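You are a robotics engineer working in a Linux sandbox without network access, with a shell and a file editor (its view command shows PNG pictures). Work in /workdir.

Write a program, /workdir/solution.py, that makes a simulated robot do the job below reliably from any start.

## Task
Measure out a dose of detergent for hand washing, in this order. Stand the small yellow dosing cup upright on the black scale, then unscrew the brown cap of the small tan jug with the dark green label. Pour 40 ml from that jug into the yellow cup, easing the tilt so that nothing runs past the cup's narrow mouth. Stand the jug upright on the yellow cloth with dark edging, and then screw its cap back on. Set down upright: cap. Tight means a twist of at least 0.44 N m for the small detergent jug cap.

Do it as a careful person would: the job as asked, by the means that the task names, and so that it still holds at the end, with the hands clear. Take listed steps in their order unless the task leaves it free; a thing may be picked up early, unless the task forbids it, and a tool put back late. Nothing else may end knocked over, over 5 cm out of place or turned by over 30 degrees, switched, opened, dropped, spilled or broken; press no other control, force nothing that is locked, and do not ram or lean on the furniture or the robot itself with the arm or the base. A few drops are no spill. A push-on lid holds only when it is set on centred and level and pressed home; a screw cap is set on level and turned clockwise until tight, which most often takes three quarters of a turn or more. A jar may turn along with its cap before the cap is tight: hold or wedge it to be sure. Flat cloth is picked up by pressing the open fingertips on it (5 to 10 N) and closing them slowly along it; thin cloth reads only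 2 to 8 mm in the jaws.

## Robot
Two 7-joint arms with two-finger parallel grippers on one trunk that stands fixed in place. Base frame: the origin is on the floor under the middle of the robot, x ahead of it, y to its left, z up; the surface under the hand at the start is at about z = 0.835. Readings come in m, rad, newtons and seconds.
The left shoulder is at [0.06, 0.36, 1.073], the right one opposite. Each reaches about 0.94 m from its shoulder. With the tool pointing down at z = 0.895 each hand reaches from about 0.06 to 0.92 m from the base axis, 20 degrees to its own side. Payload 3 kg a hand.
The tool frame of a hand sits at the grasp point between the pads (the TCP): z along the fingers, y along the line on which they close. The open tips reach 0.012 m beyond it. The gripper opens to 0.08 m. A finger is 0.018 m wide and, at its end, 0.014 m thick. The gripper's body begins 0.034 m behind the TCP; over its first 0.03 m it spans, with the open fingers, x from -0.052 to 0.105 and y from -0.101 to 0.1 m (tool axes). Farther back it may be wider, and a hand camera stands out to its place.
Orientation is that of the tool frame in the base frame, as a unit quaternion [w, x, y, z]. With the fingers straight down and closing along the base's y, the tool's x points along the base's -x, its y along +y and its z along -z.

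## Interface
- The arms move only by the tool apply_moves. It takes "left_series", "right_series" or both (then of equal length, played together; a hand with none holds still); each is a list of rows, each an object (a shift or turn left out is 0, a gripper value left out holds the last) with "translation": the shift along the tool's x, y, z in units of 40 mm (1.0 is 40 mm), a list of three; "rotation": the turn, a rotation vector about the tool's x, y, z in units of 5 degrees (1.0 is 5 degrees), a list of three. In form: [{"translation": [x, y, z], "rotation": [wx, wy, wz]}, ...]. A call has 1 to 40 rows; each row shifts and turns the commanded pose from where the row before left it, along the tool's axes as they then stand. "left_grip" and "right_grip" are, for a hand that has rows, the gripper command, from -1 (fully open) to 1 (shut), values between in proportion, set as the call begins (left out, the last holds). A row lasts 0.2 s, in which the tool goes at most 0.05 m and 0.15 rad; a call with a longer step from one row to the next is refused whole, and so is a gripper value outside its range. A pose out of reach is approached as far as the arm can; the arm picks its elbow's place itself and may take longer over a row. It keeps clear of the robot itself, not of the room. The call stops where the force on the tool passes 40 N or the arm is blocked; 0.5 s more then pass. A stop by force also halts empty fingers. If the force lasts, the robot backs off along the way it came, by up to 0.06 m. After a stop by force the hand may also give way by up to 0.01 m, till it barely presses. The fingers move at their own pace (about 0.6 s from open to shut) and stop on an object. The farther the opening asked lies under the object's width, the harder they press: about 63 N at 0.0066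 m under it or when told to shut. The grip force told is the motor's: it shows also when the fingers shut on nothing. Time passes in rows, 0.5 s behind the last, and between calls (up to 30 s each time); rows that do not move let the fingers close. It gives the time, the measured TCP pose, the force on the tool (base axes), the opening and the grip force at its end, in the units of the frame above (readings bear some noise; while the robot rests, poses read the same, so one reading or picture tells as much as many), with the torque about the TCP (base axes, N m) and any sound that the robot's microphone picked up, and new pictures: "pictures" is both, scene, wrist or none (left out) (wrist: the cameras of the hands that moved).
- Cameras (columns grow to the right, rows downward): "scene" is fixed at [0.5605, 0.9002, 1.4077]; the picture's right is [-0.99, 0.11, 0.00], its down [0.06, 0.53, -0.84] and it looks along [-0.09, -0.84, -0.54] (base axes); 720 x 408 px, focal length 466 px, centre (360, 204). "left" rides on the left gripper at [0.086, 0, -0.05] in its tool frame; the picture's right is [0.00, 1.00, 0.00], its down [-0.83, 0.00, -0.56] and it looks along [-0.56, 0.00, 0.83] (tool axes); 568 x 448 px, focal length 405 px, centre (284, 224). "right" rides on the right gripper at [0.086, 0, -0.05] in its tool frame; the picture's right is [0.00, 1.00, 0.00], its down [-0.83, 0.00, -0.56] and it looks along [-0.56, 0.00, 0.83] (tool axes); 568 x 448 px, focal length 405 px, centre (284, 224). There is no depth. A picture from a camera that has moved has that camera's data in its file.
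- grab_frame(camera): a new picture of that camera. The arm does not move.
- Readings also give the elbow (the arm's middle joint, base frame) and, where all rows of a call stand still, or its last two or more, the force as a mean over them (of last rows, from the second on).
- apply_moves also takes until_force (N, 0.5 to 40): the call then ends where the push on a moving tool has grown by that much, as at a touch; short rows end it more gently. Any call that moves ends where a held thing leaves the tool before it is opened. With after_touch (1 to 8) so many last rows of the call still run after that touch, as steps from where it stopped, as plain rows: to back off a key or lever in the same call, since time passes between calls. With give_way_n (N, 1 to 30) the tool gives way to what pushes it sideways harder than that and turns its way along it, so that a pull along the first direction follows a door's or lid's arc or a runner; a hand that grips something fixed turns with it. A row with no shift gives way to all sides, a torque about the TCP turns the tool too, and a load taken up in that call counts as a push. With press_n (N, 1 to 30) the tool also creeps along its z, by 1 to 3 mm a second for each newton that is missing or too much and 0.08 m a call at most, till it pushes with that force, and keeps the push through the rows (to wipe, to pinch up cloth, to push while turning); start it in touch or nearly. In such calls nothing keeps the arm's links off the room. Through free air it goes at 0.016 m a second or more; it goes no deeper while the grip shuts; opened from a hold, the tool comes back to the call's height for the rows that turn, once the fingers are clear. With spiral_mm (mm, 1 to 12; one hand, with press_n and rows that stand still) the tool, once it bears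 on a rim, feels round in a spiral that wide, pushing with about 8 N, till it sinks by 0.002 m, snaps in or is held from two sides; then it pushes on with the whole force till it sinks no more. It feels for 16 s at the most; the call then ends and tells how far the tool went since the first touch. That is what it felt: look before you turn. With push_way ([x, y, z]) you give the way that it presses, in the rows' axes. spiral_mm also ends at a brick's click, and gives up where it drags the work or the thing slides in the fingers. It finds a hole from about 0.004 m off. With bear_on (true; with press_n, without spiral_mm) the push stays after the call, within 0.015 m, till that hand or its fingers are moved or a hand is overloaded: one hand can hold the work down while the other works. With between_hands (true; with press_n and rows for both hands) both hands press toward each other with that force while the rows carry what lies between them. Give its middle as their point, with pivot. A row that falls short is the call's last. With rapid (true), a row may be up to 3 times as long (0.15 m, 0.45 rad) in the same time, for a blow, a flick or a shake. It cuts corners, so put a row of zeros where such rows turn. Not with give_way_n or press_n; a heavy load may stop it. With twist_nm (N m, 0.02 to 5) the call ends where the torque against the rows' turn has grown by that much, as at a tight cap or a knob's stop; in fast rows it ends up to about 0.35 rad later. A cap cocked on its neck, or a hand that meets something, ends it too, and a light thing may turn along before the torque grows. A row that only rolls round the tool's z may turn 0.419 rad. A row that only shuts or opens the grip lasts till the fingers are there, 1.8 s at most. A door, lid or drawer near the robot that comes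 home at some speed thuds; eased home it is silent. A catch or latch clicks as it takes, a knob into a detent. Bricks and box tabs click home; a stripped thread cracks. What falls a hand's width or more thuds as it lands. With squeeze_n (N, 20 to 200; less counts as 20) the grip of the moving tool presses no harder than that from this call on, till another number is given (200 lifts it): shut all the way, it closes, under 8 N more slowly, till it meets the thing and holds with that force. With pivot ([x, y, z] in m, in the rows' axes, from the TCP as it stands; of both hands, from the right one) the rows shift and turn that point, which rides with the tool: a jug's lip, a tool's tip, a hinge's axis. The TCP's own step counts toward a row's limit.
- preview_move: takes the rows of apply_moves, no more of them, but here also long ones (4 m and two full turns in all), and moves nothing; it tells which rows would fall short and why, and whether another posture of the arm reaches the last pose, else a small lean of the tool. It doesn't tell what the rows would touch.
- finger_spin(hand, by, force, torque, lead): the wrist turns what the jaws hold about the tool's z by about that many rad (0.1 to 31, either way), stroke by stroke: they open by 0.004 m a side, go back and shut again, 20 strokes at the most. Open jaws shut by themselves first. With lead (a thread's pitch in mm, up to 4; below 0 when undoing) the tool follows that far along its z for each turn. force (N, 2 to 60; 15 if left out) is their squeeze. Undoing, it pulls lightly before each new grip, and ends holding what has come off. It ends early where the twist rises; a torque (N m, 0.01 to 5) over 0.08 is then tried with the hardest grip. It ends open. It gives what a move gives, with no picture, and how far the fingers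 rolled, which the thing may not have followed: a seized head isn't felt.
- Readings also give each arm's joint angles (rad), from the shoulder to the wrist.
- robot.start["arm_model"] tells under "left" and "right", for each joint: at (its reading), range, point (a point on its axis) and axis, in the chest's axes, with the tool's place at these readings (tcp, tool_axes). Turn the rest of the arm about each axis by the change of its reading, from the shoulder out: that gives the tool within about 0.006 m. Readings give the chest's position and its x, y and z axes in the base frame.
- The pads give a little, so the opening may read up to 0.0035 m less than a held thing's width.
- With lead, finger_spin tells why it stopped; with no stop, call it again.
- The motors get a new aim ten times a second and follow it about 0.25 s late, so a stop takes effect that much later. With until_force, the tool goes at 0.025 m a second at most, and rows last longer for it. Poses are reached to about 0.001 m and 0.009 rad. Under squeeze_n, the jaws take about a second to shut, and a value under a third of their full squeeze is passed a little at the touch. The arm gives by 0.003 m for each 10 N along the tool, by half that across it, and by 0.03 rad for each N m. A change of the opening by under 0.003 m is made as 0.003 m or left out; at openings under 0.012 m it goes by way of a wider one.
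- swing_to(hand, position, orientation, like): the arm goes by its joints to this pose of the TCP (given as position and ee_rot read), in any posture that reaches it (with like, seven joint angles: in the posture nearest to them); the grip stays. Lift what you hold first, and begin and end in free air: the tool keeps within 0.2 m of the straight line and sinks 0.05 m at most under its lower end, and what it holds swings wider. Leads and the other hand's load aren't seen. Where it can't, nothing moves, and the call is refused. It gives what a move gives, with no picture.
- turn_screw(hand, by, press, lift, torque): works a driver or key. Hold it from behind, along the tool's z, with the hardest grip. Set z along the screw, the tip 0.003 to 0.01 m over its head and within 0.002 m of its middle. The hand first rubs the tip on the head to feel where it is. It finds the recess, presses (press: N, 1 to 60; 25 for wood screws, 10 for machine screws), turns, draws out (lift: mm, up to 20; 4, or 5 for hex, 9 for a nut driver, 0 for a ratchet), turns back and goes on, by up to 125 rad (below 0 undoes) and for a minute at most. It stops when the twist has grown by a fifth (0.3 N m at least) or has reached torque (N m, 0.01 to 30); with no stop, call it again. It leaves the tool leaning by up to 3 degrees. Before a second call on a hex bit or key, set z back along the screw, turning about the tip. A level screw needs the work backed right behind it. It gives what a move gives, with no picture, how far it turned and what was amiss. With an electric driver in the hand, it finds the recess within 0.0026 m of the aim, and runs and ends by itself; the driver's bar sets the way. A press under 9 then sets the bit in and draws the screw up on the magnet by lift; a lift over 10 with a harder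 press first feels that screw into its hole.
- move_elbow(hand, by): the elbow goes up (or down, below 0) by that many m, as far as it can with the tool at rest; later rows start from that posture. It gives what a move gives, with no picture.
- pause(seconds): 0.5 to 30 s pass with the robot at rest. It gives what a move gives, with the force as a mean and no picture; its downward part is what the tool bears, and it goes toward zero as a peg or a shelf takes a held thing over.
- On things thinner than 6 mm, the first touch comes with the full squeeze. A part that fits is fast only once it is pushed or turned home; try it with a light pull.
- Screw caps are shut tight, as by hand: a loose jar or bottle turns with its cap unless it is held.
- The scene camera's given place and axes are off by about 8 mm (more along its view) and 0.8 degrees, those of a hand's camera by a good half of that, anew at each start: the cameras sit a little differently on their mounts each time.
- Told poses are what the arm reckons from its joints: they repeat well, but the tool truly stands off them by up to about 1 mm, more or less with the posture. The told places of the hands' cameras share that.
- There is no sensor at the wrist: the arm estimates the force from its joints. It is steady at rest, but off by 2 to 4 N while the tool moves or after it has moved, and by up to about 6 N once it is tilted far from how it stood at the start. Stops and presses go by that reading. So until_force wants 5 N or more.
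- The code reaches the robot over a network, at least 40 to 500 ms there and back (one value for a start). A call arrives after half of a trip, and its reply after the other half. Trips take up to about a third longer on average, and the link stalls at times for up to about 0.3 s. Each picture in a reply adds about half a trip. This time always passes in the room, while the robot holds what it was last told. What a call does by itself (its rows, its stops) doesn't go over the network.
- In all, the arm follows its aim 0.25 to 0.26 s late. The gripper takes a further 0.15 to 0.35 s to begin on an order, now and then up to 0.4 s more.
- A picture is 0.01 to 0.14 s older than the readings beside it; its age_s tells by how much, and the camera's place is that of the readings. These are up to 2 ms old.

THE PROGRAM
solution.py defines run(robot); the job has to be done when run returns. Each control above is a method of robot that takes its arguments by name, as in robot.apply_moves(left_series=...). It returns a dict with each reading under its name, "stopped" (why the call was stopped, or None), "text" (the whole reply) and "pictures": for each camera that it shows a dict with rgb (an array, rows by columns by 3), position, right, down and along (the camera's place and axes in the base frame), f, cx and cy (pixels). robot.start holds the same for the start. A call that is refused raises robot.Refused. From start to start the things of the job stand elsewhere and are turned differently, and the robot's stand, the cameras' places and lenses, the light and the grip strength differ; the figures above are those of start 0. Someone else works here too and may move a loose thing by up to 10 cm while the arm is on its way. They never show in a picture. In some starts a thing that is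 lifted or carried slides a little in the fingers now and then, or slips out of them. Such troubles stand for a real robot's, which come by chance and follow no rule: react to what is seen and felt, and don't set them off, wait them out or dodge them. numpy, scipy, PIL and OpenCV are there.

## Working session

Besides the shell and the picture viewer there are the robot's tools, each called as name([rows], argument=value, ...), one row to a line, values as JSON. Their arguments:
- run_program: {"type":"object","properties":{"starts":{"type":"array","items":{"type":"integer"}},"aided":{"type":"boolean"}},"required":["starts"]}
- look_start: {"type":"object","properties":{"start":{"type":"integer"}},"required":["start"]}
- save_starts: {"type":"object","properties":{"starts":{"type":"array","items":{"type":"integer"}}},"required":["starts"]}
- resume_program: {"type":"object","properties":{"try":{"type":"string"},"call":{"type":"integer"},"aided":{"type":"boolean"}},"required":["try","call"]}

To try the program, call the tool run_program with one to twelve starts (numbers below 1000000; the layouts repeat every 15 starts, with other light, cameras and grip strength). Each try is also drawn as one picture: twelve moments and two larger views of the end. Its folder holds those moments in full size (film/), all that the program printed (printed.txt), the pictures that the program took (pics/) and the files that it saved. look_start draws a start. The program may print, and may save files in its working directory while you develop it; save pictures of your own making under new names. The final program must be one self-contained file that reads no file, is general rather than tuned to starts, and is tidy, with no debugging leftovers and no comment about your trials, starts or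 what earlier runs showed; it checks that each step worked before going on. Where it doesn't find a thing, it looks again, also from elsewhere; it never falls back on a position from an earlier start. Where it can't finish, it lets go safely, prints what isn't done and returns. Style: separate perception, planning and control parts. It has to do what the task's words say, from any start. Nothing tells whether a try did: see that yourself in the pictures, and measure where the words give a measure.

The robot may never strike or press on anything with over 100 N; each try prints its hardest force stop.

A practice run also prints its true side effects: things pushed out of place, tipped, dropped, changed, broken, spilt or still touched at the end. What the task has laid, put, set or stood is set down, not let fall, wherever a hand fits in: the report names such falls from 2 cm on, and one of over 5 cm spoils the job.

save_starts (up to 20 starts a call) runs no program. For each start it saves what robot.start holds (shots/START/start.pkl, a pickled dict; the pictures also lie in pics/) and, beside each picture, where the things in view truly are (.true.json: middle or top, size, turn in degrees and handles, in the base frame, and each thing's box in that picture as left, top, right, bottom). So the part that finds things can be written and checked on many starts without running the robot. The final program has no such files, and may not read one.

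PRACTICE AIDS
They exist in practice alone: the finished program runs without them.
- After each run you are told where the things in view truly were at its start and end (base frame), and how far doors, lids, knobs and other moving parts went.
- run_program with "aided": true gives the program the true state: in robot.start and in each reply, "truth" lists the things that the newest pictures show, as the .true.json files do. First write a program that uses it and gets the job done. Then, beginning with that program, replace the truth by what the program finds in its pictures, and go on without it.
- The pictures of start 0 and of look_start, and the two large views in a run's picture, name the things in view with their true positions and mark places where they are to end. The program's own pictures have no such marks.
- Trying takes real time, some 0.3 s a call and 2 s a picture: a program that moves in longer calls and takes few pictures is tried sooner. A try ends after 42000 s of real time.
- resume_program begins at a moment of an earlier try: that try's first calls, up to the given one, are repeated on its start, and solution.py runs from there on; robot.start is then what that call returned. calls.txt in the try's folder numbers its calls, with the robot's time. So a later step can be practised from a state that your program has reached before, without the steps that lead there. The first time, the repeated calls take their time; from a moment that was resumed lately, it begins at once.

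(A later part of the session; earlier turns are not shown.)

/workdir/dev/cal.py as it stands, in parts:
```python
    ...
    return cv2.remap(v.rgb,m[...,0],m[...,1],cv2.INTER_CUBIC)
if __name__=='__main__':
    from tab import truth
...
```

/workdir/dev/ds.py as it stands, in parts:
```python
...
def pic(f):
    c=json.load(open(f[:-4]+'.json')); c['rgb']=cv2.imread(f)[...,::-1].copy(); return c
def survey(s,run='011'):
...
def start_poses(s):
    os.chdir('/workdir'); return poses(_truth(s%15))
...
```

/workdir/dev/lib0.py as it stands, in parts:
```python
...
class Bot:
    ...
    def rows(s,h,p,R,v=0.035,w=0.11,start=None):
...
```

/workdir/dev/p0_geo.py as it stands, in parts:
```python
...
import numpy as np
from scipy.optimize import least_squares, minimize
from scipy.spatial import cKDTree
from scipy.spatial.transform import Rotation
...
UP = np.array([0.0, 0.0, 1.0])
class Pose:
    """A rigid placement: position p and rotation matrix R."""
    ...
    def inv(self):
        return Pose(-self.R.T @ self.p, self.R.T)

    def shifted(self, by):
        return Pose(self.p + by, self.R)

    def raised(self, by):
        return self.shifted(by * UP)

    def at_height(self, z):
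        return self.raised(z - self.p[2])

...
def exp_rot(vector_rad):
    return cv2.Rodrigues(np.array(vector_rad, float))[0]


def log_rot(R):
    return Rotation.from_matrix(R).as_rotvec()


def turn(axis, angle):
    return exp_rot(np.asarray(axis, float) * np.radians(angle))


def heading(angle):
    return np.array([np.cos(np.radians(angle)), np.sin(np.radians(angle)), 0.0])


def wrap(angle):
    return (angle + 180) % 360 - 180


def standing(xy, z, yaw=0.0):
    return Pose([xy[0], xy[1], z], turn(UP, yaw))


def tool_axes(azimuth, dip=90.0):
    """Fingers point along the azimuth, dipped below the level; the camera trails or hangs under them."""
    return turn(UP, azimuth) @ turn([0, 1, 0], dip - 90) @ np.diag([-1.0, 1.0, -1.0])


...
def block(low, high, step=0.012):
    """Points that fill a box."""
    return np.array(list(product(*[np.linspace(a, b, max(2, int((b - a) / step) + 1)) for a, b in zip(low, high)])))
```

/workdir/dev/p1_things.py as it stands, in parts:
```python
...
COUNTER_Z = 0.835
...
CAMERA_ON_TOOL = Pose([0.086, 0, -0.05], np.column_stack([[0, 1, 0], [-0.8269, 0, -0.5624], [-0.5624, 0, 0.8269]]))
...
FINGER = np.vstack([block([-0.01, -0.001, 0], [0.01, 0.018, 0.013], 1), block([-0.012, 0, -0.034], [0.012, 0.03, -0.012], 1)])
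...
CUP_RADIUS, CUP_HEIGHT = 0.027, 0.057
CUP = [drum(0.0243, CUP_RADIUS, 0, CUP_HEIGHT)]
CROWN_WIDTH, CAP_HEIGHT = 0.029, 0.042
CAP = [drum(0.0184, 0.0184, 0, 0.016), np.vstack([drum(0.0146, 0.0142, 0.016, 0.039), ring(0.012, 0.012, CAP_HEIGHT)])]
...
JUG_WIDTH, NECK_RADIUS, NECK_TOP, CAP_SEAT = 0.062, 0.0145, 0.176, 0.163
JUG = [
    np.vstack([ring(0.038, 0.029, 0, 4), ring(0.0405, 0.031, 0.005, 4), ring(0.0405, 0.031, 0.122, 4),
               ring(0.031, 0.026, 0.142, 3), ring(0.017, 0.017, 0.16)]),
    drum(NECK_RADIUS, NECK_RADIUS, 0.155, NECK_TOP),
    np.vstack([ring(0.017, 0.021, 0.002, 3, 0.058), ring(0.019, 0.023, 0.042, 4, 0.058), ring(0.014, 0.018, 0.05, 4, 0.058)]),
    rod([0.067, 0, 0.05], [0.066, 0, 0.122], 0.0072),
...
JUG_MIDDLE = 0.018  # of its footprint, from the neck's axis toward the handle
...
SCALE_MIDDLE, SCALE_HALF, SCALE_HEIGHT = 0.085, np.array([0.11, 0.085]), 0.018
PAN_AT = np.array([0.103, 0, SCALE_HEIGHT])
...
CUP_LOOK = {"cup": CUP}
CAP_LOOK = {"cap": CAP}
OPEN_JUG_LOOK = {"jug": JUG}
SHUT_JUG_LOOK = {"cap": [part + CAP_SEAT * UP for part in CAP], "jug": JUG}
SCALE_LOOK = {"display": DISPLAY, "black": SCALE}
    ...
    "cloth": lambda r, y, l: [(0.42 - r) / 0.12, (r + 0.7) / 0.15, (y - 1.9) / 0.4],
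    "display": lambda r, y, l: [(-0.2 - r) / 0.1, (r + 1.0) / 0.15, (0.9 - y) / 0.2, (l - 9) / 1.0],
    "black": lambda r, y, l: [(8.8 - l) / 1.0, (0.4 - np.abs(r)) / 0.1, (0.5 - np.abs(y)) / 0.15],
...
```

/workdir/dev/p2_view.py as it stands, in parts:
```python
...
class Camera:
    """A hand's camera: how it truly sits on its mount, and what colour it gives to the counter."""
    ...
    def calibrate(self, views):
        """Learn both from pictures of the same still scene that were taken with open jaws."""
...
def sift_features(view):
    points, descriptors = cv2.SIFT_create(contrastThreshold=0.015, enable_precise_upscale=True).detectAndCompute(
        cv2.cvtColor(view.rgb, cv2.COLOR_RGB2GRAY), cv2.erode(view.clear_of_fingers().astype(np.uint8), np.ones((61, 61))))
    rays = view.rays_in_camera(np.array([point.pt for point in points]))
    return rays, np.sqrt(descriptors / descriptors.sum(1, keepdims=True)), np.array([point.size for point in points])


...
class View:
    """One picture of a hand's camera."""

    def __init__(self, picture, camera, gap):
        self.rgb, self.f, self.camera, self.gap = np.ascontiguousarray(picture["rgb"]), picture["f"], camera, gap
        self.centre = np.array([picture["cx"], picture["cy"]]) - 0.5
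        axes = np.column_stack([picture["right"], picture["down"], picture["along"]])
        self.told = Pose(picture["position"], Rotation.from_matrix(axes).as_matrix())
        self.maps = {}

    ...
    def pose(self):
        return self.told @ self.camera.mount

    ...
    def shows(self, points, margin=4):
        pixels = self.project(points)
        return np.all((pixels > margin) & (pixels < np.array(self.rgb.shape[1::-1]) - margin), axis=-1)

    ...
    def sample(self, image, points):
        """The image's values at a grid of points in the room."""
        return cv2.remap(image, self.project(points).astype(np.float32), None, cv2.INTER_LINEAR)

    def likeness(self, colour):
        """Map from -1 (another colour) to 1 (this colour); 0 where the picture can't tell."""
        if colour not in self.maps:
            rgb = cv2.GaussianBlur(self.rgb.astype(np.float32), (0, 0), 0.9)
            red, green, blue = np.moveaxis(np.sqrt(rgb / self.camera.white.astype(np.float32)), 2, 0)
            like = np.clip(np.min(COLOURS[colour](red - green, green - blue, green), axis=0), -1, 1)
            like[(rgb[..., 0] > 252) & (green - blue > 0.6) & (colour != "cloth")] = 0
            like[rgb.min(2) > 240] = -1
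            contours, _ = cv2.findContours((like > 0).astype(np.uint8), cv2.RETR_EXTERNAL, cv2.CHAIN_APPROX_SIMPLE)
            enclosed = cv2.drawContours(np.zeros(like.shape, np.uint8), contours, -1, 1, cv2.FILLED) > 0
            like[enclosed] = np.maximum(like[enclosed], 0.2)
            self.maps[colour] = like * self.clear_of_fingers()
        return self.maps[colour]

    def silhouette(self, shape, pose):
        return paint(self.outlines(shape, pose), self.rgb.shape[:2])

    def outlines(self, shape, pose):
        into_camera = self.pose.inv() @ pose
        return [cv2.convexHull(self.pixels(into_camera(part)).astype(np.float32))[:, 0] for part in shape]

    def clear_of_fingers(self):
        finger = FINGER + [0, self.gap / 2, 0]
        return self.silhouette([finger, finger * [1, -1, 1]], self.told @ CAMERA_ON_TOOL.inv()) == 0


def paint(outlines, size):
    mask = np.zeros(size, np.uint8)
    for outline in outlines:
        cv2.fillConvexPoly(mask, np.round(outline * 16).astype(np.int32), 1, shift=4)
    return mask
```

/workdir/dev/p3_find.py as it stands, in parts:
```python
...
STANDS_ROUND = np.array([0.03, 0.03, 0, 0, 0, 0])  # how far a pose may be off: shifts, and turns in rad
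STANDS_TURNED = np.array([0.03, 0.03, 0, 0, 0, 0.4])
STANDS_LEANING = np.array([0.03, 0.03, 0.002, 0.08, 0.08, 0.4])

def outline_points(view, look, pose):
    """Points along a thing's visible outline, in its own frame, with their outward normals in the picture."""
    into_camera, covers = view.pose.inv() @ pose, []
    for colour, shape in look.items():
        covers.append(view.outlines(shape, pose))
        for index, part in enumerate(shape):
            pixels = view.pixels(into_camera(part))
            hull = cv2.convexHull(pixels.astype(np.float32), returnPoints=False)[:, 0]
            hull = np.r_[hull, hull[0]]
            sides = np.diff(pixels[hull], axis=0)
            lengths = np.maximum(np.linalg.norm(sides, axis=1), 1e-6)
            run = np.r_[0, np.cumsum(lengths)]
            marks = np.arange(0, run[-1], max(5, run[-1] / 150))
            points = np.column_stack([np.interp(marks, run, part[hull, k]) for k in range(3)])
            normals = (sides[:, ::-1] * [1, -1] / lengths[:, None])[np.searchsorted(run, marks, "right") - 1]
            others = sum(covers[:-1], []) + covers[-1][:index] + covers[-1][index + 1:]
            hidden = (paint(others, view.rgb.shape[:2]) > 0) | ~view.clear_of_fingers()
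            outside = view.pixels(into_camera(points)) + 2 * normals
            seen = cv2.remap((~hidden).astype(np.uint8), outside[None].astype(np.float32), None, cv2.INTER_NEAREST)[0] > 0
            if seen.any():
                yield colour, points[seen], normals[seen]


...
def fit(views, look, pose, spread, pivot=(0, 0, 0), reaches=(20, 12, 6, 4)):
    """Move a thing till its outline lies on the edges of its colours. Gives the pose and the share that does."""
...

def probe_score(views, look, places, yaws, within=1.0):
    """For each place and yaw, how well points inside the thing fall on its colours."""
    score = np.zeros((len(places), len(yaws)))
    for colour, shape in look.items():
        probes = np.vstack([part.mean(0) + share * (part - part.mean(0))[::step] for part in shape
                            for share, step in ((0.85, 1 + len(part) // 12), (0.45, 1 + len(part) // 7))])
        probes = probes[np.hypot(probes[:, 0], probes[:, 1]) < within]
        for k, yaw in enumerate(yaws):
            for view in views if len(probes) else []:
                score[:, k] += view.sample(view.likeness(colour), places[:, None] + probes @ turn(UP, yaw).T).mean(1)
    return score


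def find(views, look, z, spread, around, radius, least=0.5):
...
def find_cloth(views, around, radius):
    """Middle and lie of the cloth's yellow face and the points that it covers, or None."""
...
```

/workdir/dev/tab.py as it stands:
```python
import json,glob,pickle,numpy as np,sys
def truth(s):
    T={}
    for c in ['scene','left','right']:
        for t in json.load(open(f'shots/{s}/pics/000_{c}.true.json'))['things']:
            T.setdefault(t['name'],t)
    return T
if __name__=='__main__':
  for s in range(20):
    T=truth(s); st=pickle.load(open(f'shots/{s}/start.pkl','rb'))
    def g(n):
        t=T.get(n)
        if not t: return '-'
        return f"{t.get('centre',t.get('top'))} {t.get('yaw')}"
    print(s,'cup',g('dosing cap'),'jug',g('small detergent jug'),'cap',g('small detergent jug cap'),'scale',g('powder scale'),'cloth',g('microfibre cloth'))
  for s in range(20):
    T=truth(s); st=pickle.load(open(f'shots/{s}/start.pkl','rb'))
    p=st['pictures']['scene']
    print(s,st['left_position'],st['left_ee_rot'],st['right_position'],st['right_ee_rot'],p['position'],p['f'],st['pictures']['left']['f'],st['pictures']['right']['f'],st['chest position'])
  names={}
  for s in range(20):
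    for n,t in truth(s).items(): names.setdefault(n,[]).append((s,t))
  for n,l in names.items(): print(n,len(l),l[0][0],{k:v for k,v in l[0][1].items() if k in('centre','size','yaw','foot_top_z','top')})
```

View /workdir/view/a.png

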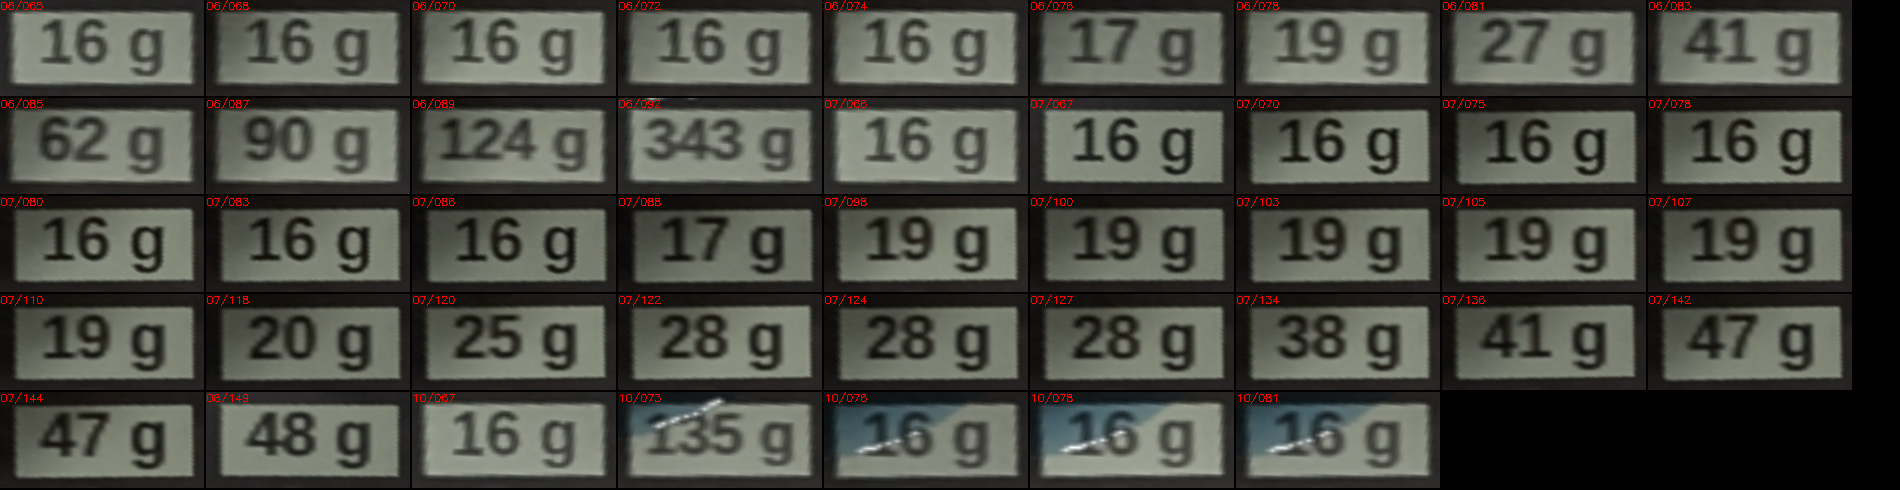

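```bash
cd /workdir; cat > dev/p4_read.py <<'E'


# ---------------------------------------------------------------------------- reading the scale

# The display's type at one character per millimetre: the ten digits and "g", each 12 wide.
TYPE = """
@@
"""
INK = " .:+#"
DOTS_PER_MM = 2
ADVANCE_MM, SPACE_MM = 11.7, 5.9


def lettering(number):
    """The ink of the display when it shows this many grams."""
    sheet = np.array([[INK.index(c) for c in line.strip("|")] for line in TYPE.split("\n")[1:-1]], np.float32)
    glyphs = [int(digit) for digit in str(number)] + [10]
    lefts = np.arange(len(glyphs)) * ADVANCE_MM + (np.array(glyphs) == 10) * SPACE_MM
    lefts += 25 - (lefts[-1] + 12) / 2
    size = (50 * DOTS_PER_MM, len(sheet) * DOTS_PER_MM)
    return sum(cv2.warpAffine(sheet[:, 12 * k:12 * k + 12], DOTS_PER_MM * np.array([[1, 0, left + 0.25], [0, 1, 0.25]]), size)
               for k, left in zip(glyphs, lefts))


def display_ink(view, scale):
    """The display seen square on, as darkness against its own background."""
    half = np.round(DISPLAY_HALF * 1000 * DOTS_PER_MM).astype(int)
    slack, rim = 8 * DOTS_PER_MM, 2 * DOTS_PER_MM
    up, across = (np.arange(n + slack - 0.5, -n - slack, -1) / 1000 / DOTS_PER_MM for n in half)
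    grid = np.stack(np.meshgrid(up, across, [SCALE_HEIGHT], indexing="ij"), -1)[:, :, 0]
    picture = view.sample(view.rgb[..., 1].astype(np.float32), scale(grid))
    blank = np.pad(np.ones(2 * half, np.float32), rim)
    column, row = cv2.minMaxLoc(cv2.matchTemplate(np.sqrt(picture), blank, cv2.TM_CCOEFF_NORMED))[3]
    face = picture[row + rim + 1:row + rim + 2 * half[0] - 1, column + 2 * rim:column + 2 * half[1]]
    ground = cv2.GaussianBlur(cv2.morphologyEx(cv2.GaussianBlur(face, (0, 0), 1), cv2.MORPH_CLOSE, np.ones((15, 15))), (0, 0), 2)
    return np.pad(np.clip(1 - face / np.maximum(ground, 1), 0, 1), ((rim, rim), (0, 0)))


class DisplayReader:
    def __init__(self):
        self.samples = [(number, cv2.GaussianBlur(lettering(number), (0, 0), blur * DOTS_PER_MM))
                        for number in range(100) for blur in (0.2, 0.6, 1.0)]

    def read(self, view, scale):
        """Grams shown, or None where the picture isn't clear."""
        if not view.shows(scale(DISPLAY[0])).all():
            return None
        ink = display_ink(view, scale)
        score, number = max((cv2.matchTemplate(ink, sample, cv2.TM_CCOEFF_NORMED).max(), number) for number, sample in self.samples)
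        self.score = score
        return number if score > 0.85 else None
E
cat > dev/glyph.py <<'E'
exec(open('/workdir/dev/ds.py').read())
def build(samples):
    """samples: (ink, number) with two digits"""
    up=lambda a:cv2.resize(a,None,fx=3,fy=3,interpolation=cv2.INTER_CUBIC)   # 6 px/mm
    I=[(np.pad(up(i),30),n) for i,n in samples]
    ref=I[0][0]; m=ref>0.5*np.percentile(ref,99); m[:, :50]=0; m[:,-50:]=0
    cols=np.nonzero(m.sum(0)>6)[0]; right=cols.max(); 
    gl=right-66; rows=np.nonzero(m[:,gl:right].sum(1)>6)[0]; bot=rows.max()+9; top=bot-22*6
    g=ref[top:bot,gl-3:gl+75]
    acc={k:[] for k in range(11)}
    for im,n in I:
        x,y=cv2.minMaxLoc(cv2.matchTemplate(im[:,200:],g,cv2.TM_CCOEFF_NORMED))[3]; x+=203
        s=np.percentile(im[y:y+132,x:x+72],96)
        acc[10].append(im[y:y+132,x:x+72]/s)
        for k,d in enumerate(str(n)[::-1]):
            a=int(round(x-6*(SPACE_MM+ADVANCE_MM*(k+1)))); acc[int(d)].append(im[y:y+132,a:a+72]/s)
    print({k:len(v) for k,v in acc.items()})
    sheet_=np.hstack([np.mean(acc[k],0) for k in range(11)])
    cv2.imwrite('/workdir/view/b.png',np.clip(sheet_*200,0,255).astype(np.uint8))
    sm=cv2.resize(sheet_,(132,22),interpolation=cv2.INTER_AREA)
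    return sm
def put(sm,sharp=0.0):
    sm=sm+sharp*(sm-cv2.GaussianBlur(sm,(0,0),0.8))
    q=np.clip(np.round((sm-0.12)/0.85*4),0,4).astype(int)
    txt='\n'.join('|'+''.join(INK[k] for k in r)+'|' for r in q); print(txt)
    s=open('/workdir/dev/p4_read.py').read(); a=s.index('TYPE = """')+11; b=s.index('\n"""',a)
    open('/workdir/dev/p4_read.py','w').write(s[:a]+txt+s[b:])
def old():
    cam=Camera(); P=start_poses(5); lab={'007':{67:16,70:16,88:17,98:19,100:19,118:20,120:25,122:28,124:28,134:38,136:41,142:47,144:47},'006':{65:16,76:17,78:19,81:27,83:41,85:62,87:90},'008':{149:48}}
    return [(View(pic(f'runs/{r}_start5/pics/{k:03d}_right.png'),cam,.08),P['scale'],n) for r,l in lab.items() for k,n in l.items()]
if __name__=='__main__':
    put(build([(display_ink(v,sc),n) for v,sc,n in old() if v.pose.p[1]>0.2]),1.0)
E
python3 dev/glyph.py; cat > /tmp/g.py <<'E'
__name__='x'
exec(open('/workdir/dev/glyph.py').read())
R=DisplayReader(); t=time.time()
print([(n,R.read(v,sc),round(float(R.score),2)) for v,sc,n in old()],time.time()-t)
for s in [0,4,8,11,13,15]:
    S=survey(s);P=start_poses(s); print([(R.read(v,P['scale']),round(float(R.score),2)) for v in S['left']+S['right'] if v.shows(P['scale'](DISPLAY[0])).all()])
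E
python3 /tmp/g.py
```

```text
{0: 1, 1: 6, 2: 4, 3: 1, 4: 4, 5: 1, 6: 2, 7: 3, 8: 4, 9: 2, 10: 14}
|###+        ##:     .+######:   :#######:   :##++##+.  .+#######+.      ####:       #####:      ####:       ####.                   |
| .##:       ##:     ::.  .##+  :+#.  .+#+. :##. ###+.  .....              +##.        :#+.        :##:       .+#+.                  |
|  :#+.      ##:    .::    :#+..:#+    :#+. :##. ###+.  ...                           .++.         :##:        :##:      #+::++.     |
|  :##:      ##:    .::   .:#+  :++.   :#+  :+#. :##+.   .                           .+#+          :##:        .##:      ######:     |
|  :##:      ##:    .::   :##:  .+#+: :#+:   :#+: :#+.    . .###+.       :++.        :#+.        ::+#:         .##+      ..:###:     |
|  :##:      ##:    .++:..+#+.   :+++##+      :## :#+.     .+####+.      ####:       +#:         ###:          :##+         +##:     |
|  :##:      ##:    .:++:##+.   .:+:.###:    .++# :#+.     :# .+##:      ..+##.      #+.         ####.       #####+         +##:     |
|  :##:      ##:     :::.#+.    :+:   :##+  :+#.  :#+.    .:+  .##+         ##:      #+            :##:      #####:         +##:     |
|  :##:      ##:     ..  +      :+:    .##:.+#+  ++###:.  .:+  .+#+         +#+      #:            .##+        .++:         +##:     |
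|  :#+.      ##.     ..         :++    .+#::+#+  #####+:...:+  .##+         +#+      #.            .##+        .#+:         +##:     |
|  :#:.      ##.     :+:        +##.   :#+..+##. .+#+:   .:::  :##:        .##:      +             .##+        :#:.        .+##:     |
|++##.       ###+::  :+#+####+..:+##+####+  .+##+ :#+.  .:+#++###+.      ++##+.      +           +:###:      ####.       #+####:     |
|###+        #####+.  :#######:  .######+.   .### +##.   :######+        ###+.       +           ####.       ###:        ##+###:     |
|::.         .   .      .   ..     .:..        .:  ..      ....          +:.                     +:.         :.          .  :##:     |
|                                                                                                                           +##.     |
|                                                                                                                        . .##:.     |
|                                                                                                                        ####+       |
|                                                                                                                        ##+:        |
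|                                                                                                                                    |
|                                                                                                                                    |
|#+++#+++++++####################################+#######+###############++++++++++++#######+##############+################+########|
|                                                                                                                                    |
[(16, None, 0.71), (16, None, 0.77), (17, None, 0.72), (19, None, 0.78), (19, None, 0.78), (20, None, 0.7), (25, None, 0.73), (28, None, 0.74), (28, None, 0.74), (38, None, 0.76), (41, None, 0.69), (47, None, 0.72), (47, None, 0.72), (16, None, 0.77), (17, None, 0.7), (19, None, 0.77), (27, None, 0.63), (41, None, 0.68), (62, None, 0.6), (90, None, 0.67), (48, None, 0.67)] 3.669093370437622
[(None, 0.67), (None, 0.66), (None, 0.69), (None, 0.66), (None, 0.67), (None, 0.65)]
[(None, 0.63), (None, 0.67), (None, 0.65), (None, 0.69), (None, 0.65)]
[(None, 0.65), (None, 0.67), (None, 0.64), (None, 0.66), (None, 0.65), (None, 0.66), (None, 0.69)]
[(None, 0.66), (None, 0.65), (None, 0.66), (None, 0.68), (None, 0.68), (None, 0.66), (None, 0.68)]
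[(None, 0.68), (None, 0.66), (None, 0.66), (None, 0.67), (None, 0.65), (None, 0.67)]
[(None, 0.65), (None, 0.68), (None, 0.66), (None, 0.67), (None, 0.67), (None, 0.65), (None, 0.68)]
```

```bash
cd /workdir; cat > /tmp/g.py <<'E'
__name__='x'
exec(open('/workdir/dev/glyph.py').read())
L=[(v,sc) for v,sc,n in old()[::2]]
for s in [4,8,11]:
    S=survey(s);P=start_poses(s); L+=[(v,P['scale']) for v in S['left'][1:2]+S['right'][3:] if v.shows(P['scale'](DISPLAY[0])).all()]
sheet([cv2.resize((255-display_ink(v,sc)*255).astype(np.uint8),None,fx=3,fy=3,interpolation=0) for v,sc in L],W=1800)
E
python3 /tmp/g.py
```

```text
(no output)
```

View /workdir/view/a.png

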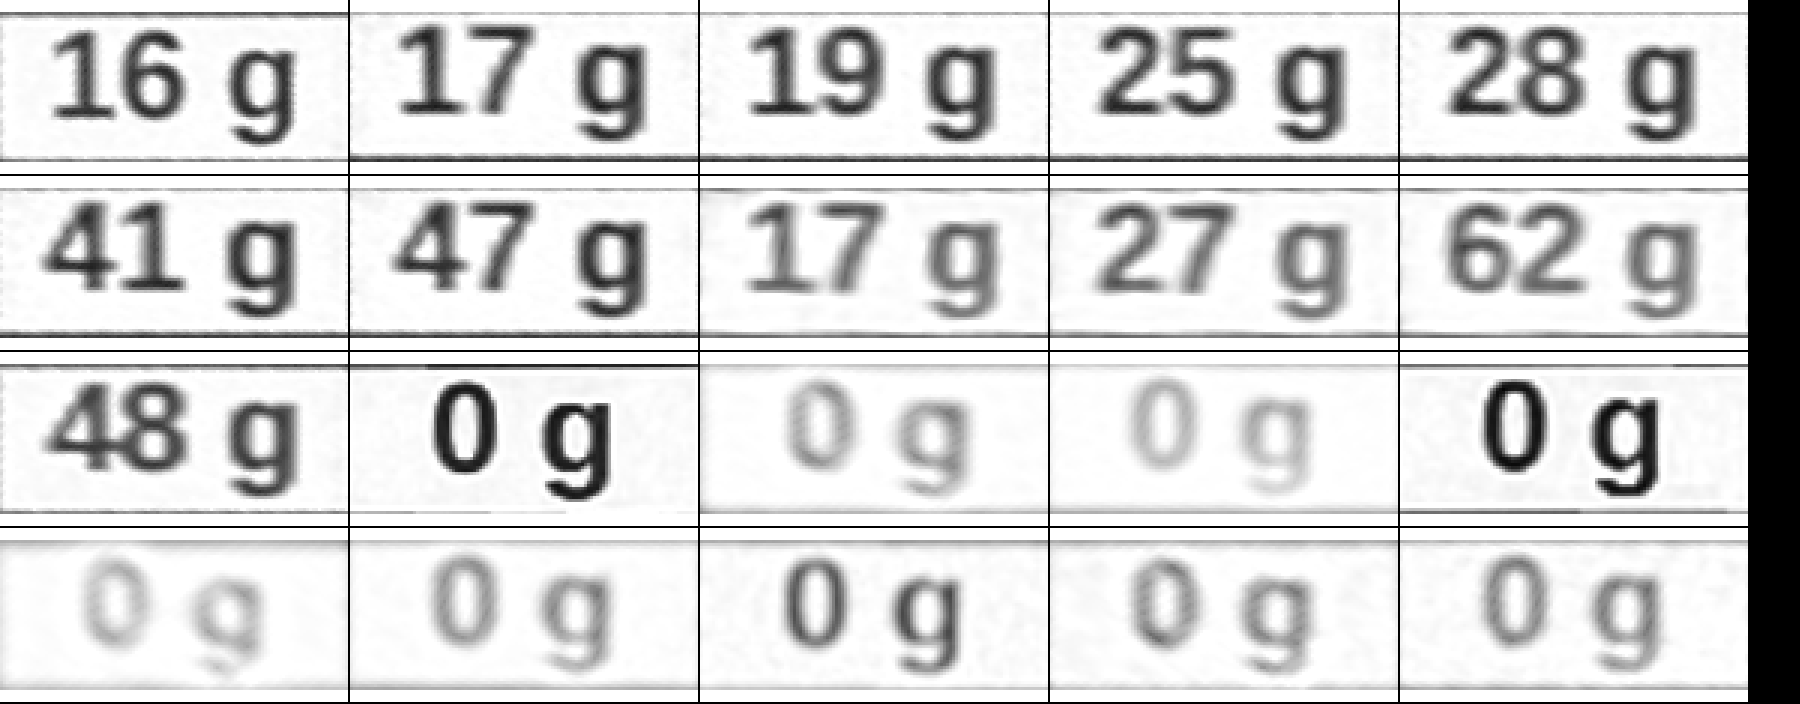

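```bash
cd /workdir; python3 - <<'E'
s=open('dev/p4_read.py').read()
s=s.replace("face = picture[row + rim + 1:row + rim + 2 * half[0] - 1,","face = picture[row + rim + 3:row + rim + 2 * half[0] - 3,")
open('dev/p4_read.py','w').write(s)
s=open('dev/glyph.py').read()
a=s.index("    ref=I[0][0]"); b=s.index("    acc=")
s=s[:a]+"""    ref=I[0][0]; m=ref>0.5*np.percentile(ref,99); m[:,:230]=0
    cols=np.nonzero(m.sum(0)>3)[0]; gl=(cols.min()+cols.max())//2-36
    bot=np.nonzero(m.sum(1)>3)[0].max()+3; top=bot-120
    g=ref[top:bot,gl-3:gl+75]
"""+s[b:]
s=s.replace("y+132","y+120").replace("(132,22)","(132,20)")
open('dev/glyph.py','w').write(s)
E
python3 dev/glyph.py; cat > /tmp/g.py <<'E'
__name__='x'
exec(open('/workdir/dev/glyph.py').read())
R=DisplayReader(); t=time.time()
print([(n,R.read(v,sc),round(float(R.score),2)) for v,sc,n in old()],time.time()-t)
for s in [0,4,8,11,13,15]:
    S=survey(s);P=start_poses(s); print([(R.read(v,P['scale']),round(float(R.score),2)) for v in S['left']+S['right'] if v.shows(P['scale'](DISPLAY[0])).all()])
E
python3 /tmp/g.py
```

```text
{0: 1, 1: 6, 2: 4, 3: 1, 4: 4, 5: 1, 6: 2, 7: 3, 8: 4, 9: 2, 10: 14}
|                            ..           .                                           ..                                             |
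|  :#####+      :+##:     .+#####+.   .+#####+.      .:##+.  .:#######+:   .+####+   +#########:  .+#####+.   .+#####+               |
| .+##+###:   .+####:    .+##++###+   +##++###+      :###+.  .:##:::++:.   +##+###+  .:+++:+###: .:##+:+##+. .:##++###:              |
| :#:   +#+. .+#++##:    :##+  .+#+...##+   +#+..    +###+.  .:#:         :#+.  :#+.        :#+. :+#:   :##: :+#:   +#+.             |
|.+#:   :##:  :. .##.    .::.   :#+.. :.    :#+..  .:+###+.  .++.         +#:              .++.  :##:   :##: :##:   .##:   .+##+::++.|
|.+#:   .##:     .##.          .+#+ .      .:#+    :+::+#+.  .+#:  ..    .+#.             .+#+   .+#:   :#+. :##:   .##:  :+########.|
|.++:   .##:     .##.          :##:       .:#+.    :+. :#+.  .+######+.  .+#:::#+:        :#+.    .+#+:+++.  :##:   .##+  +##.  :###.|
| +#:   .##+     :##.         :##+.     .+##+    .++:  :#+.  .+##+####+. .########:      .++:      :#####:   .+#+. .:##+ .##+    +##.|
|.+#:   .##+     :##.        :##+       .:###+   .+:   :#+    .:.   :##: .##+.  +##.    .:#+.     .+++:+##:   :########: .##+    +##.|
|.+#:   .##:     .##.      .+##:.          .+#+  :#:   :#+.         .+#+ .##:    ##:    .+#:     :+#:   :##:   :+#+++#+: .##:    :##.|
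|.+#:   .##:     .##.      :##:     .       .+#::+##+++####:.       .+#+ .##:    +#:    .#+:     +##:   .##+        .++: .##+    :##.|
| +#:   .#+.     .##.     +#+.      .:++.   .+#::+#########+:.::    .##:  +#:    +#:    :#+.     +##.   .##+        .#+: .##+    +##.|
| :#+.  :#:.     .+#:    .+##:      ..##+. .:#+..     .+#+.  :##+   :##:  :##   :##.   .+#:      +##:   :##+ .+#+  .+#:   +##.  .+##.|
|  +######.  .+++#####+: :#########:. +#######+        :#+.  .+#######:.  .###++##+    :+#:      .+##+++##+. .:#######.   :#########.|
|  .+###+:   .+########+ :#########:   :#####:         +#+.    :#####:      +####+     :##:        +#####+.    :####+.     :###+:+##.|
|                                                                 .           ..                     ...                         :##.|
|                                                                                                                         ...    +#+ |
|                                                                                                                        .+##+..:##: |
|                                                                                                                         .+######+  |
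|                                                                                                                            .::.    |
[(16, 16, 0.98), (16, 16, 0.98), (17, 17, 0.97), (19, 19, 0.98), (19, 19, 0.98), (20, 20, 0.97), (25, 25, 0.98), (28, 28, 0.98), (28, 28, 0.98), (38, 38, 0.98), (41, 41, 0.97), (47, 47, 0.97), (47, 47, 0.97), (16, 16, 0.96), (17, 17, 0.96), (19, 19, 0.97), (27, 27, 0.96), (41, 41, 0.96), (62, 62, 0.96), (90, 90, 0.96), (48, 48, 0.98)] 3.402737855911255
[(0, 0.96), (0, 0.96), (0, 0.96), (0, 0.96), (0, 0.96), (0, 0.97)]
[(0, 0.94), (0, 0.94), (0, 0.95), (0, 0.95), (0, 0.94)]
[(0, 0.94), (0, 0.95), (0, 0.94), (0, 0.95), (0, 0.94), (0, 0.94), (0, 0.96)]
[(0, 0.96), (0, 0.96), (0, 0.96), (0, 0.96), (0, 0.96), (0, 0.95), (0, 0.96)]
[(0, 0.96), (0, 0.95), (0, 0.96), (0, 0.96), (0, 0.94), (0, 0.94)]
[(0, 0.94), (0, 0.94), (0, 0.95), (0, 0.95), (0, 0.94), (0, 0.96), (0, 0.97)]
```

```bash
cd /workdir; python3 - <<'E'
s=open('dev/p2_view.py').read()
s=s.replace('''    def __init__(self, picture, camera, gap):
        self.rgb, self.f, self.camera, self.gap = np.ascontiguousarray(picture["rgb"]), picture["f"], camera, gap
''','''    def __init__(self, picture, camera, gap):
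        self.rgb, self.f, self.camera = np.ascontiguousarray(picture["rgb"]), picture["f"], camera
        self.gap = gap
        self.covered = []  # outlines of things that are known to stand in front
''')
s=s.replace("self.maps[colour] = like * self.clear_of_fingers()\n        return self.maps[colour]","self.maps[colour] = like\n        return self.maps[colour] * self.uncovered()")
s=s.replace('''    def clear_of_fingers(self):
        finger = FINGER + [0, self.gap / 2, 0]
        return self.silhouette([finger, finger * [1, -1, 1]], self.told @ CAMERA_ON_TOOL.inv()) == 0
''','''    def cover(self, shape, pose):
        """Disregard what lies behind this shape."""
        self.covered += self.outlines([part.mean(0) + 1.12 * (part - part.mean(0)) for part in shape], pose)

    def uncovered(self):
        finger = FINGER + [0, self.gap / 2, 0]
        fingers = self.outlines([finger, finger * [1, -1, 1]], self.told @ CAMERA_ON_TOOL.inv())
        return paint(fingers + self.covered, self.rgb.shape[:2]) == 0
''').replace("view.clear_of_fingers()","view.uncovered()")
open('dev/p2_view.py','w').write(s)
s=open('dev/p3_find.py').read().replace("view.clear_of_fingers()","view.uncovered()")
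s=s.replace('''        for k, yaw in enumerate(yaws):
            for view in views if len(probes) else []:
                score[:, k] += view.sample(view.likeness(colour), places[:, None] + probes @ turn(UP, yaw).T).mean(1)
''','''        for view in views if len(probes) else []:
            likeness = view.likeness(colour)
            for k, yaw in enumerate(yaws):
                score[:, k] += view.sample(likeness, places[:, None] + probes @ turn(UP, yaw).T).mean(1)
''')
open('dev/p3_find.py','w').write(s)
s=open('dev/p0_geo.py').read().replace("from scipy.optimize import least_squares, minimize\nfrom scipy.spatial import cKDTree","from scipy.optimize import least_squares\nfrom scipy.spatial import Delaunay, cKDTree")
open('dev/p0_geo.py','w').write(s)
s=open('dev/p1_things.py').read().replace('(l - 9) / 1.0]','(l - 8) / 1.0]')
open('dev/p1_things.py','w').write(s)
E
cat > dev/p5_plan.py <<'E'


# ============================================================================ planning

SHOULDERS = {"left": np.array([0.06, 0.36]), "right": np.array([0.06, -0.36])}
PARKED = {"left": Pose([0.42, 0.58, 1.2], tool_axes(0)), "right": Pose([0.42, -0.2, 1.22], tool_axes(0))}
TRAVEL_Z = COUNTER_Z + 0.28  # the fingers pass over the jug at this height
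AZIMUTH_LIMIT = 135  # how far the left wrist turns a downward tool either way

# Pictures that cover the counter in front of the arms: point looked at, azimuth, dip, distance.
OVERVIEW = {
    "right": [((0.55, 0.05, 0.88), -35, 98, 0.42), ((0.57, 0.12, 0.93), 10, 105, 0.42),
              ((0.55, 0.18, 0.90), 40, 85, 0.46), ((0.53, 0.32, 0.84), 65, 100, 0.42)],
    "left": [((0.53, 0.36, 0.84), 45, 90, 0.43), ((0.53, 0.42, 0.84), 0, 100, 0.44), ((0.53, 0.32, 0.84), -35, 88, 0.48),
             ((0.56, 0.16, 0.93), -60, 100, 0.42), ((0.56, 0.18, 0.93), -5, 105, 0.42)],
}
WORKSPACE = (0.55, 0.28), 0.38

# Where the tool grips, above a thing's foot.
CUP_GRIP_Z, CAP_GRIP_Z, NECK_GRIP_Z = 0.043, 0.032, 0.17
SIDE_GRIP = Pose([-0.0175, 0, 0.103], tool_axes(0, 20))  # on the jug's flanks, from the side without the handle

# The jug's yaw while it is opened, while it pours and on the cloth; the pour's heading from the handle's.
OPENING_YAW, POURING_YAW, RESTING_YAW, POUR_HEADING = -85, -110, -70, 55
POUR_POINT = 0.013 * heading(POUR_HEADING) + 0.157 * UP  # where the stream leaves the jug


def solid(shape, step=0.007):
    """Points that fill a shape."""
    grids = [block(part.min(0), part.max(0), step) for part in shape]
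    return np.vstack([*shape, *(grid[Delaunay(part).find_simplex(grid) >= 0] for part, grid in zip(shape, grids))])


HAND_POINTS = np.vstack([
    block([-0.032, -0.103, -0.105], [0.032, 0.103, -0.034]), block([-0.052, -0.022, -0.09], [0, 0.022, -0.034]),
    block([0.06, -0.02, -0.085], [0.11, 0.02, -0.034]), block([-0.05, -0.05, -0.26], [0.05, 0.05, -0.105], 0.02),
])
OPEN_FINGER_POINTS = np.vstack([block([-0.009, 0.04 * side, -0.034], [0.009, 0.058 * side, 0.012]) for side in (-1, 1)])
JUG_POINTS, CUP_POINTS = solid(JUG), solid(CUP)
SHUT_JUG_POINTS = np.vstack([JUG_POINTS, solid(CAP) + CAP_SEAT * UP])


def camera_at(target, azimuth, dip, distance):
    """Tool pose from which the hand's camera looks at a point."""
    camera = Pose(R=tool_axes(azimuth, dip)) @ CAMERA_ON_TOOL
    return Pose(np.asarray(target) - distance * camera.R[:, 2] - camera.p, tool_axes(azimuth, dip))


def looks_around(side, place):
    """Tool poses for pictures of one place from three sides."""
    middle = {"left": -20, "right": 25}[side]
    return [camera_at([place[0], place[1], COUNTER_Z + 0.09], middle + offset, 98, 0.38) for offset in (35, -35, 0)]


class Room:
    """The free room for the hands: the front of the counter, up to a hand's width behind the scale."""

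    def __init__(self, scale):
        self.into_scale = scale.inv()

    def crowding(self, tool, obstacles=None):
        """A cost that grows as the open hand nears the back of the counter or the obstacles."""
        points = tool(np.vstack([HAND_POINTS, OPEN_FINGER_POINTS]))
        room = SCALE_MIDDLE + SCALE_HALF[0] + 0.135 - self.into_scale(points)[:, 0].max()
        if obstacles is not None:
            room = min(room, obstacles.query(points, distance_upper_bound=0.05)[0].min())
        return 3 * (max(0, 0.035 - room) / 0.02) ** 2


def axes_for_cup(cup, jug, room):
    """How to turn the hand so that it comes down on the cup beside the jug."""
    obstacles = cKDTree(jug(SHUT_JUG_POINTS))

    def cost(choice):
        tool = Pose(cup.p + CUP_GRIP_Z * UP, tool_axes(*choice))
        return max(room.crowding(tool.raised(z), obstacles) for z in (0, 0.05, 0.1)) + abs(choice[0] + 15) / 200 + (90 - choice[1]) / 40

    return tool_axes(*min(product(range(-120, 121, 15), (90, 78, 66)), key=cost))


def plan_jug_turn(jug, goal, room):
    """Azimuth at which to take the jug from above, and the turn that the wrist can then give it."""
    def reachable(azimuth, wanted):
        return np.clip(azimuth + wanted, -AZIMUTH_LIMIT, AZIMUTH_LIMIT) - azimuth

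    def cost(choice):
        azimuth, wanted = choice
        crowding = room.crowding(Pose(jug.p + (CAP_SEAT + CAP_GRIP_Z) * UP, tool_axes(azimuth)))
        return crowding + abs(wanted - reachable(azimuth, wanted)) / 15 + (abs(wanted) + max(abs(azimuth + 20), abs(azimuth + wanted + 20))) / 200

    short = wrap(goal.yaw - jug.yaw)
    azimuth, wanted = min(product(range(-120, 121, 10), (short, short - np.copysign(360, short))), key=cost)
    return azimuth, reachable(azimuth, wanted)


def opening_place(scale, cloth_points):
    """Where the jug is to stand for opening: in both hands' reach, between the scale and the cloth."""
    cloth = cKDTree(cloth_points[:, :2])

    def cost(offset):
        place = scale([SCALE_MIDDLE - 0.05 + offset[0], offset[1] - 0.25, 0])
        return np.hypot(*offset) + 5 * max(0, 0.11 - cloth.query(place[:2])[0])

    dx, dy = min(product(np.arange(-0.01, 0.051, 0.01), np.arange(-0.05, 0.041, 0.01)), key=cost)
    return standing(scale([SCALE_MIDDLE - 0.05 + dx, dy - 0.25, 0]), COUNTER_Z, OPENING_YAW)


def resting_place(cloth):
    """The jug with the middle of its footprint on the middle of the cloth."""
    middle = cloth.p + [0.005, -0.014, 0]
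    return standing(middle - JUG_MIDDLE * heading(RESTING_YAW), COUNTER_Z + 0.01, RESTING_YAW)


def side_approach(jug):
    """Tool poses from above the jug's bare side down to the grip on its flanks."""
    jug = standing(jug.p, jug.p[2], jug.yaw)
    high = jug @ Pose(SIDE_GRIP.p + [-0.09, 0, 0.17], tool_axes(0, 65))
    return high, (jug @ SIDE_GRIP @ Pose([0, 0, -0.07])).raised(0.01), jug @ SIDE_GRIP


def pouring_tool(tilt, cup, scale, jug_in_hand):
    """Tool pose at which the jug, tilted this far, pours into the cup's middle from as low as it safely can."""
    R = turn(np.cross(UP, heading(POURING_YAW + POUR_HEADING)), tilt) @ turn(UP, POURING_YAW)
    jug = Pose(cup.p - R @ POUR_POINT, R)
    tool = jug @ jug_in_hand.inv()
    points = np.vstack([jug(JUG_POINTS), tool(HAND_POINTS)])
    off_cup = np.linalg.norm(points[:, :2] - cup.p[:2], axis=1) - CUP_RADIUS - 0.01
    off_scale = np.max(np.abs(scale.inv()(points)[:, :2] - [SCALE_MIDDLE, 0]) - SCALE_HALF, axis=1) - 0.01
    floor = np.max([np.full(len(points), COUNTER_Z), cup.p[2] + CUP_HEIGHT - np.maximum(off_cup, 0) * 2,
                    COUNTER_Z + SCALE_HEIGHT - np.maximum(off_scale, 0) * 2], axis=0)
    return tool.raised(np.max(floor + 0.012 - points[:, 2]))


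def watching_poses(scale):
    """Tool poses from which the right camera sees display, cup and neck at once; the closest come first."""
    target = scale([0.05, 0.02, 0.075])
    return [camera_at(target, *choice) for choice in ((55, 68, 0.26), (70, 70, 0.29), (45, 60, 0.3), (80, 70, 0.34))]


def over_neck(jug, height, azimuth):
    """Tool pose on the jug's axis that holds the cap this far above its seat."""
    lean = exp_rot(np.cross(UP, jug.R[:, 2]))
    return Pose(jug((CAP_SEAT + CAP_GRIP_Z + height) * UP), lean @ tool_axes(azimuth))


def rows_between(start, goal, pace, roll_near):
    """Rows for apply_moves along a straight line, and their roll in rad, which is the one nearest to roll_near."""
    relative = start.R.T @ goal.R
    axis = np.cross(UP, relative[:, 2])
    swing = axis / max(np.linalg.norm(axis), 1e-9) * np.arctan2(np.linalg.norm(axis), relative[2, 2])
    roll = np.radians(Pose(R=exp_rot(-swing) @ relative).yaw)
    roll += 2 * np.pi * np.round((roll_near - roll) / (2 * np.pi))
    step, angle, eased = pace
    count = max(np.linalg.norm(goal.p - start.p) / step, np.degrees(np.hypot(np.linalg.norm(swing), roll)) / angle, 1)
    shares = np.linspace(0, 1, int(np.ceil(count * (1.5 if eased else 1))) + 1)
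    if eased:
        shares = shares**2 * (3 - 2 * shares)
    poses = [Pose(start.p + s * (goal.p - start.p), start.R @ exp_rot(s * swing) @ exp_rot(s * roll * UP)) for s in shares]
    steps = [a.inv() @ b for a, b in zip(poses, poses[1:])]
    return [{"translation": (s.p / 0.04).tolist(), "rotation": (np.degrees(log_rot(s.R)) / 5).tolist()} for s in steps], roll


class Dosing:
    """Chooses the jug's next tilt from the weights read so far."""

    FIRST_TILT, LAST_TILT, EASE_BACK = 55.0, 100.0, 5.0

    def __init__(self, wanted):
        self.wanted, self.tilt, self.poured, self.gain = wanted, self.FIRST_TILT, 0, 0.0

    def note(self, poured):
        self.gain, self.poured = 0.5 * self.gain + 0.5 * max(poured - self.poured, 0), max(poured, self.poured)

    @property
    def enough(self):
        """Whether what is on its way will make up the dose."""
        return self.poured + 2 * self.gain >= self.wanted - 0.5

    def next_tilt(self):
        good_gain = np.clip((self.wanted - self.poured) / 8, 0.6, 2.5)
        if self.poured == 0:
            self.tilt += 0.8
        elif self.gain < 0.6 * good_gain:
            self.tilt += 0.25
        elif self.gain > 2 * good_gain:
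            self.tilt -= 0.5
        return self.tilt
E
cat > dev/p6_ctl.py <<'E'


# ============================================================================ control

# Paces: metres and degrees a row at the most, and whether to ease in and out.
FREE, NEAR, CARRY, BRIMFUL, TOUCH = (0.045, 8, False), (0.02, 6, False), (0.03, 8, True), (0.025, 4, True), (0.004, 1, False)
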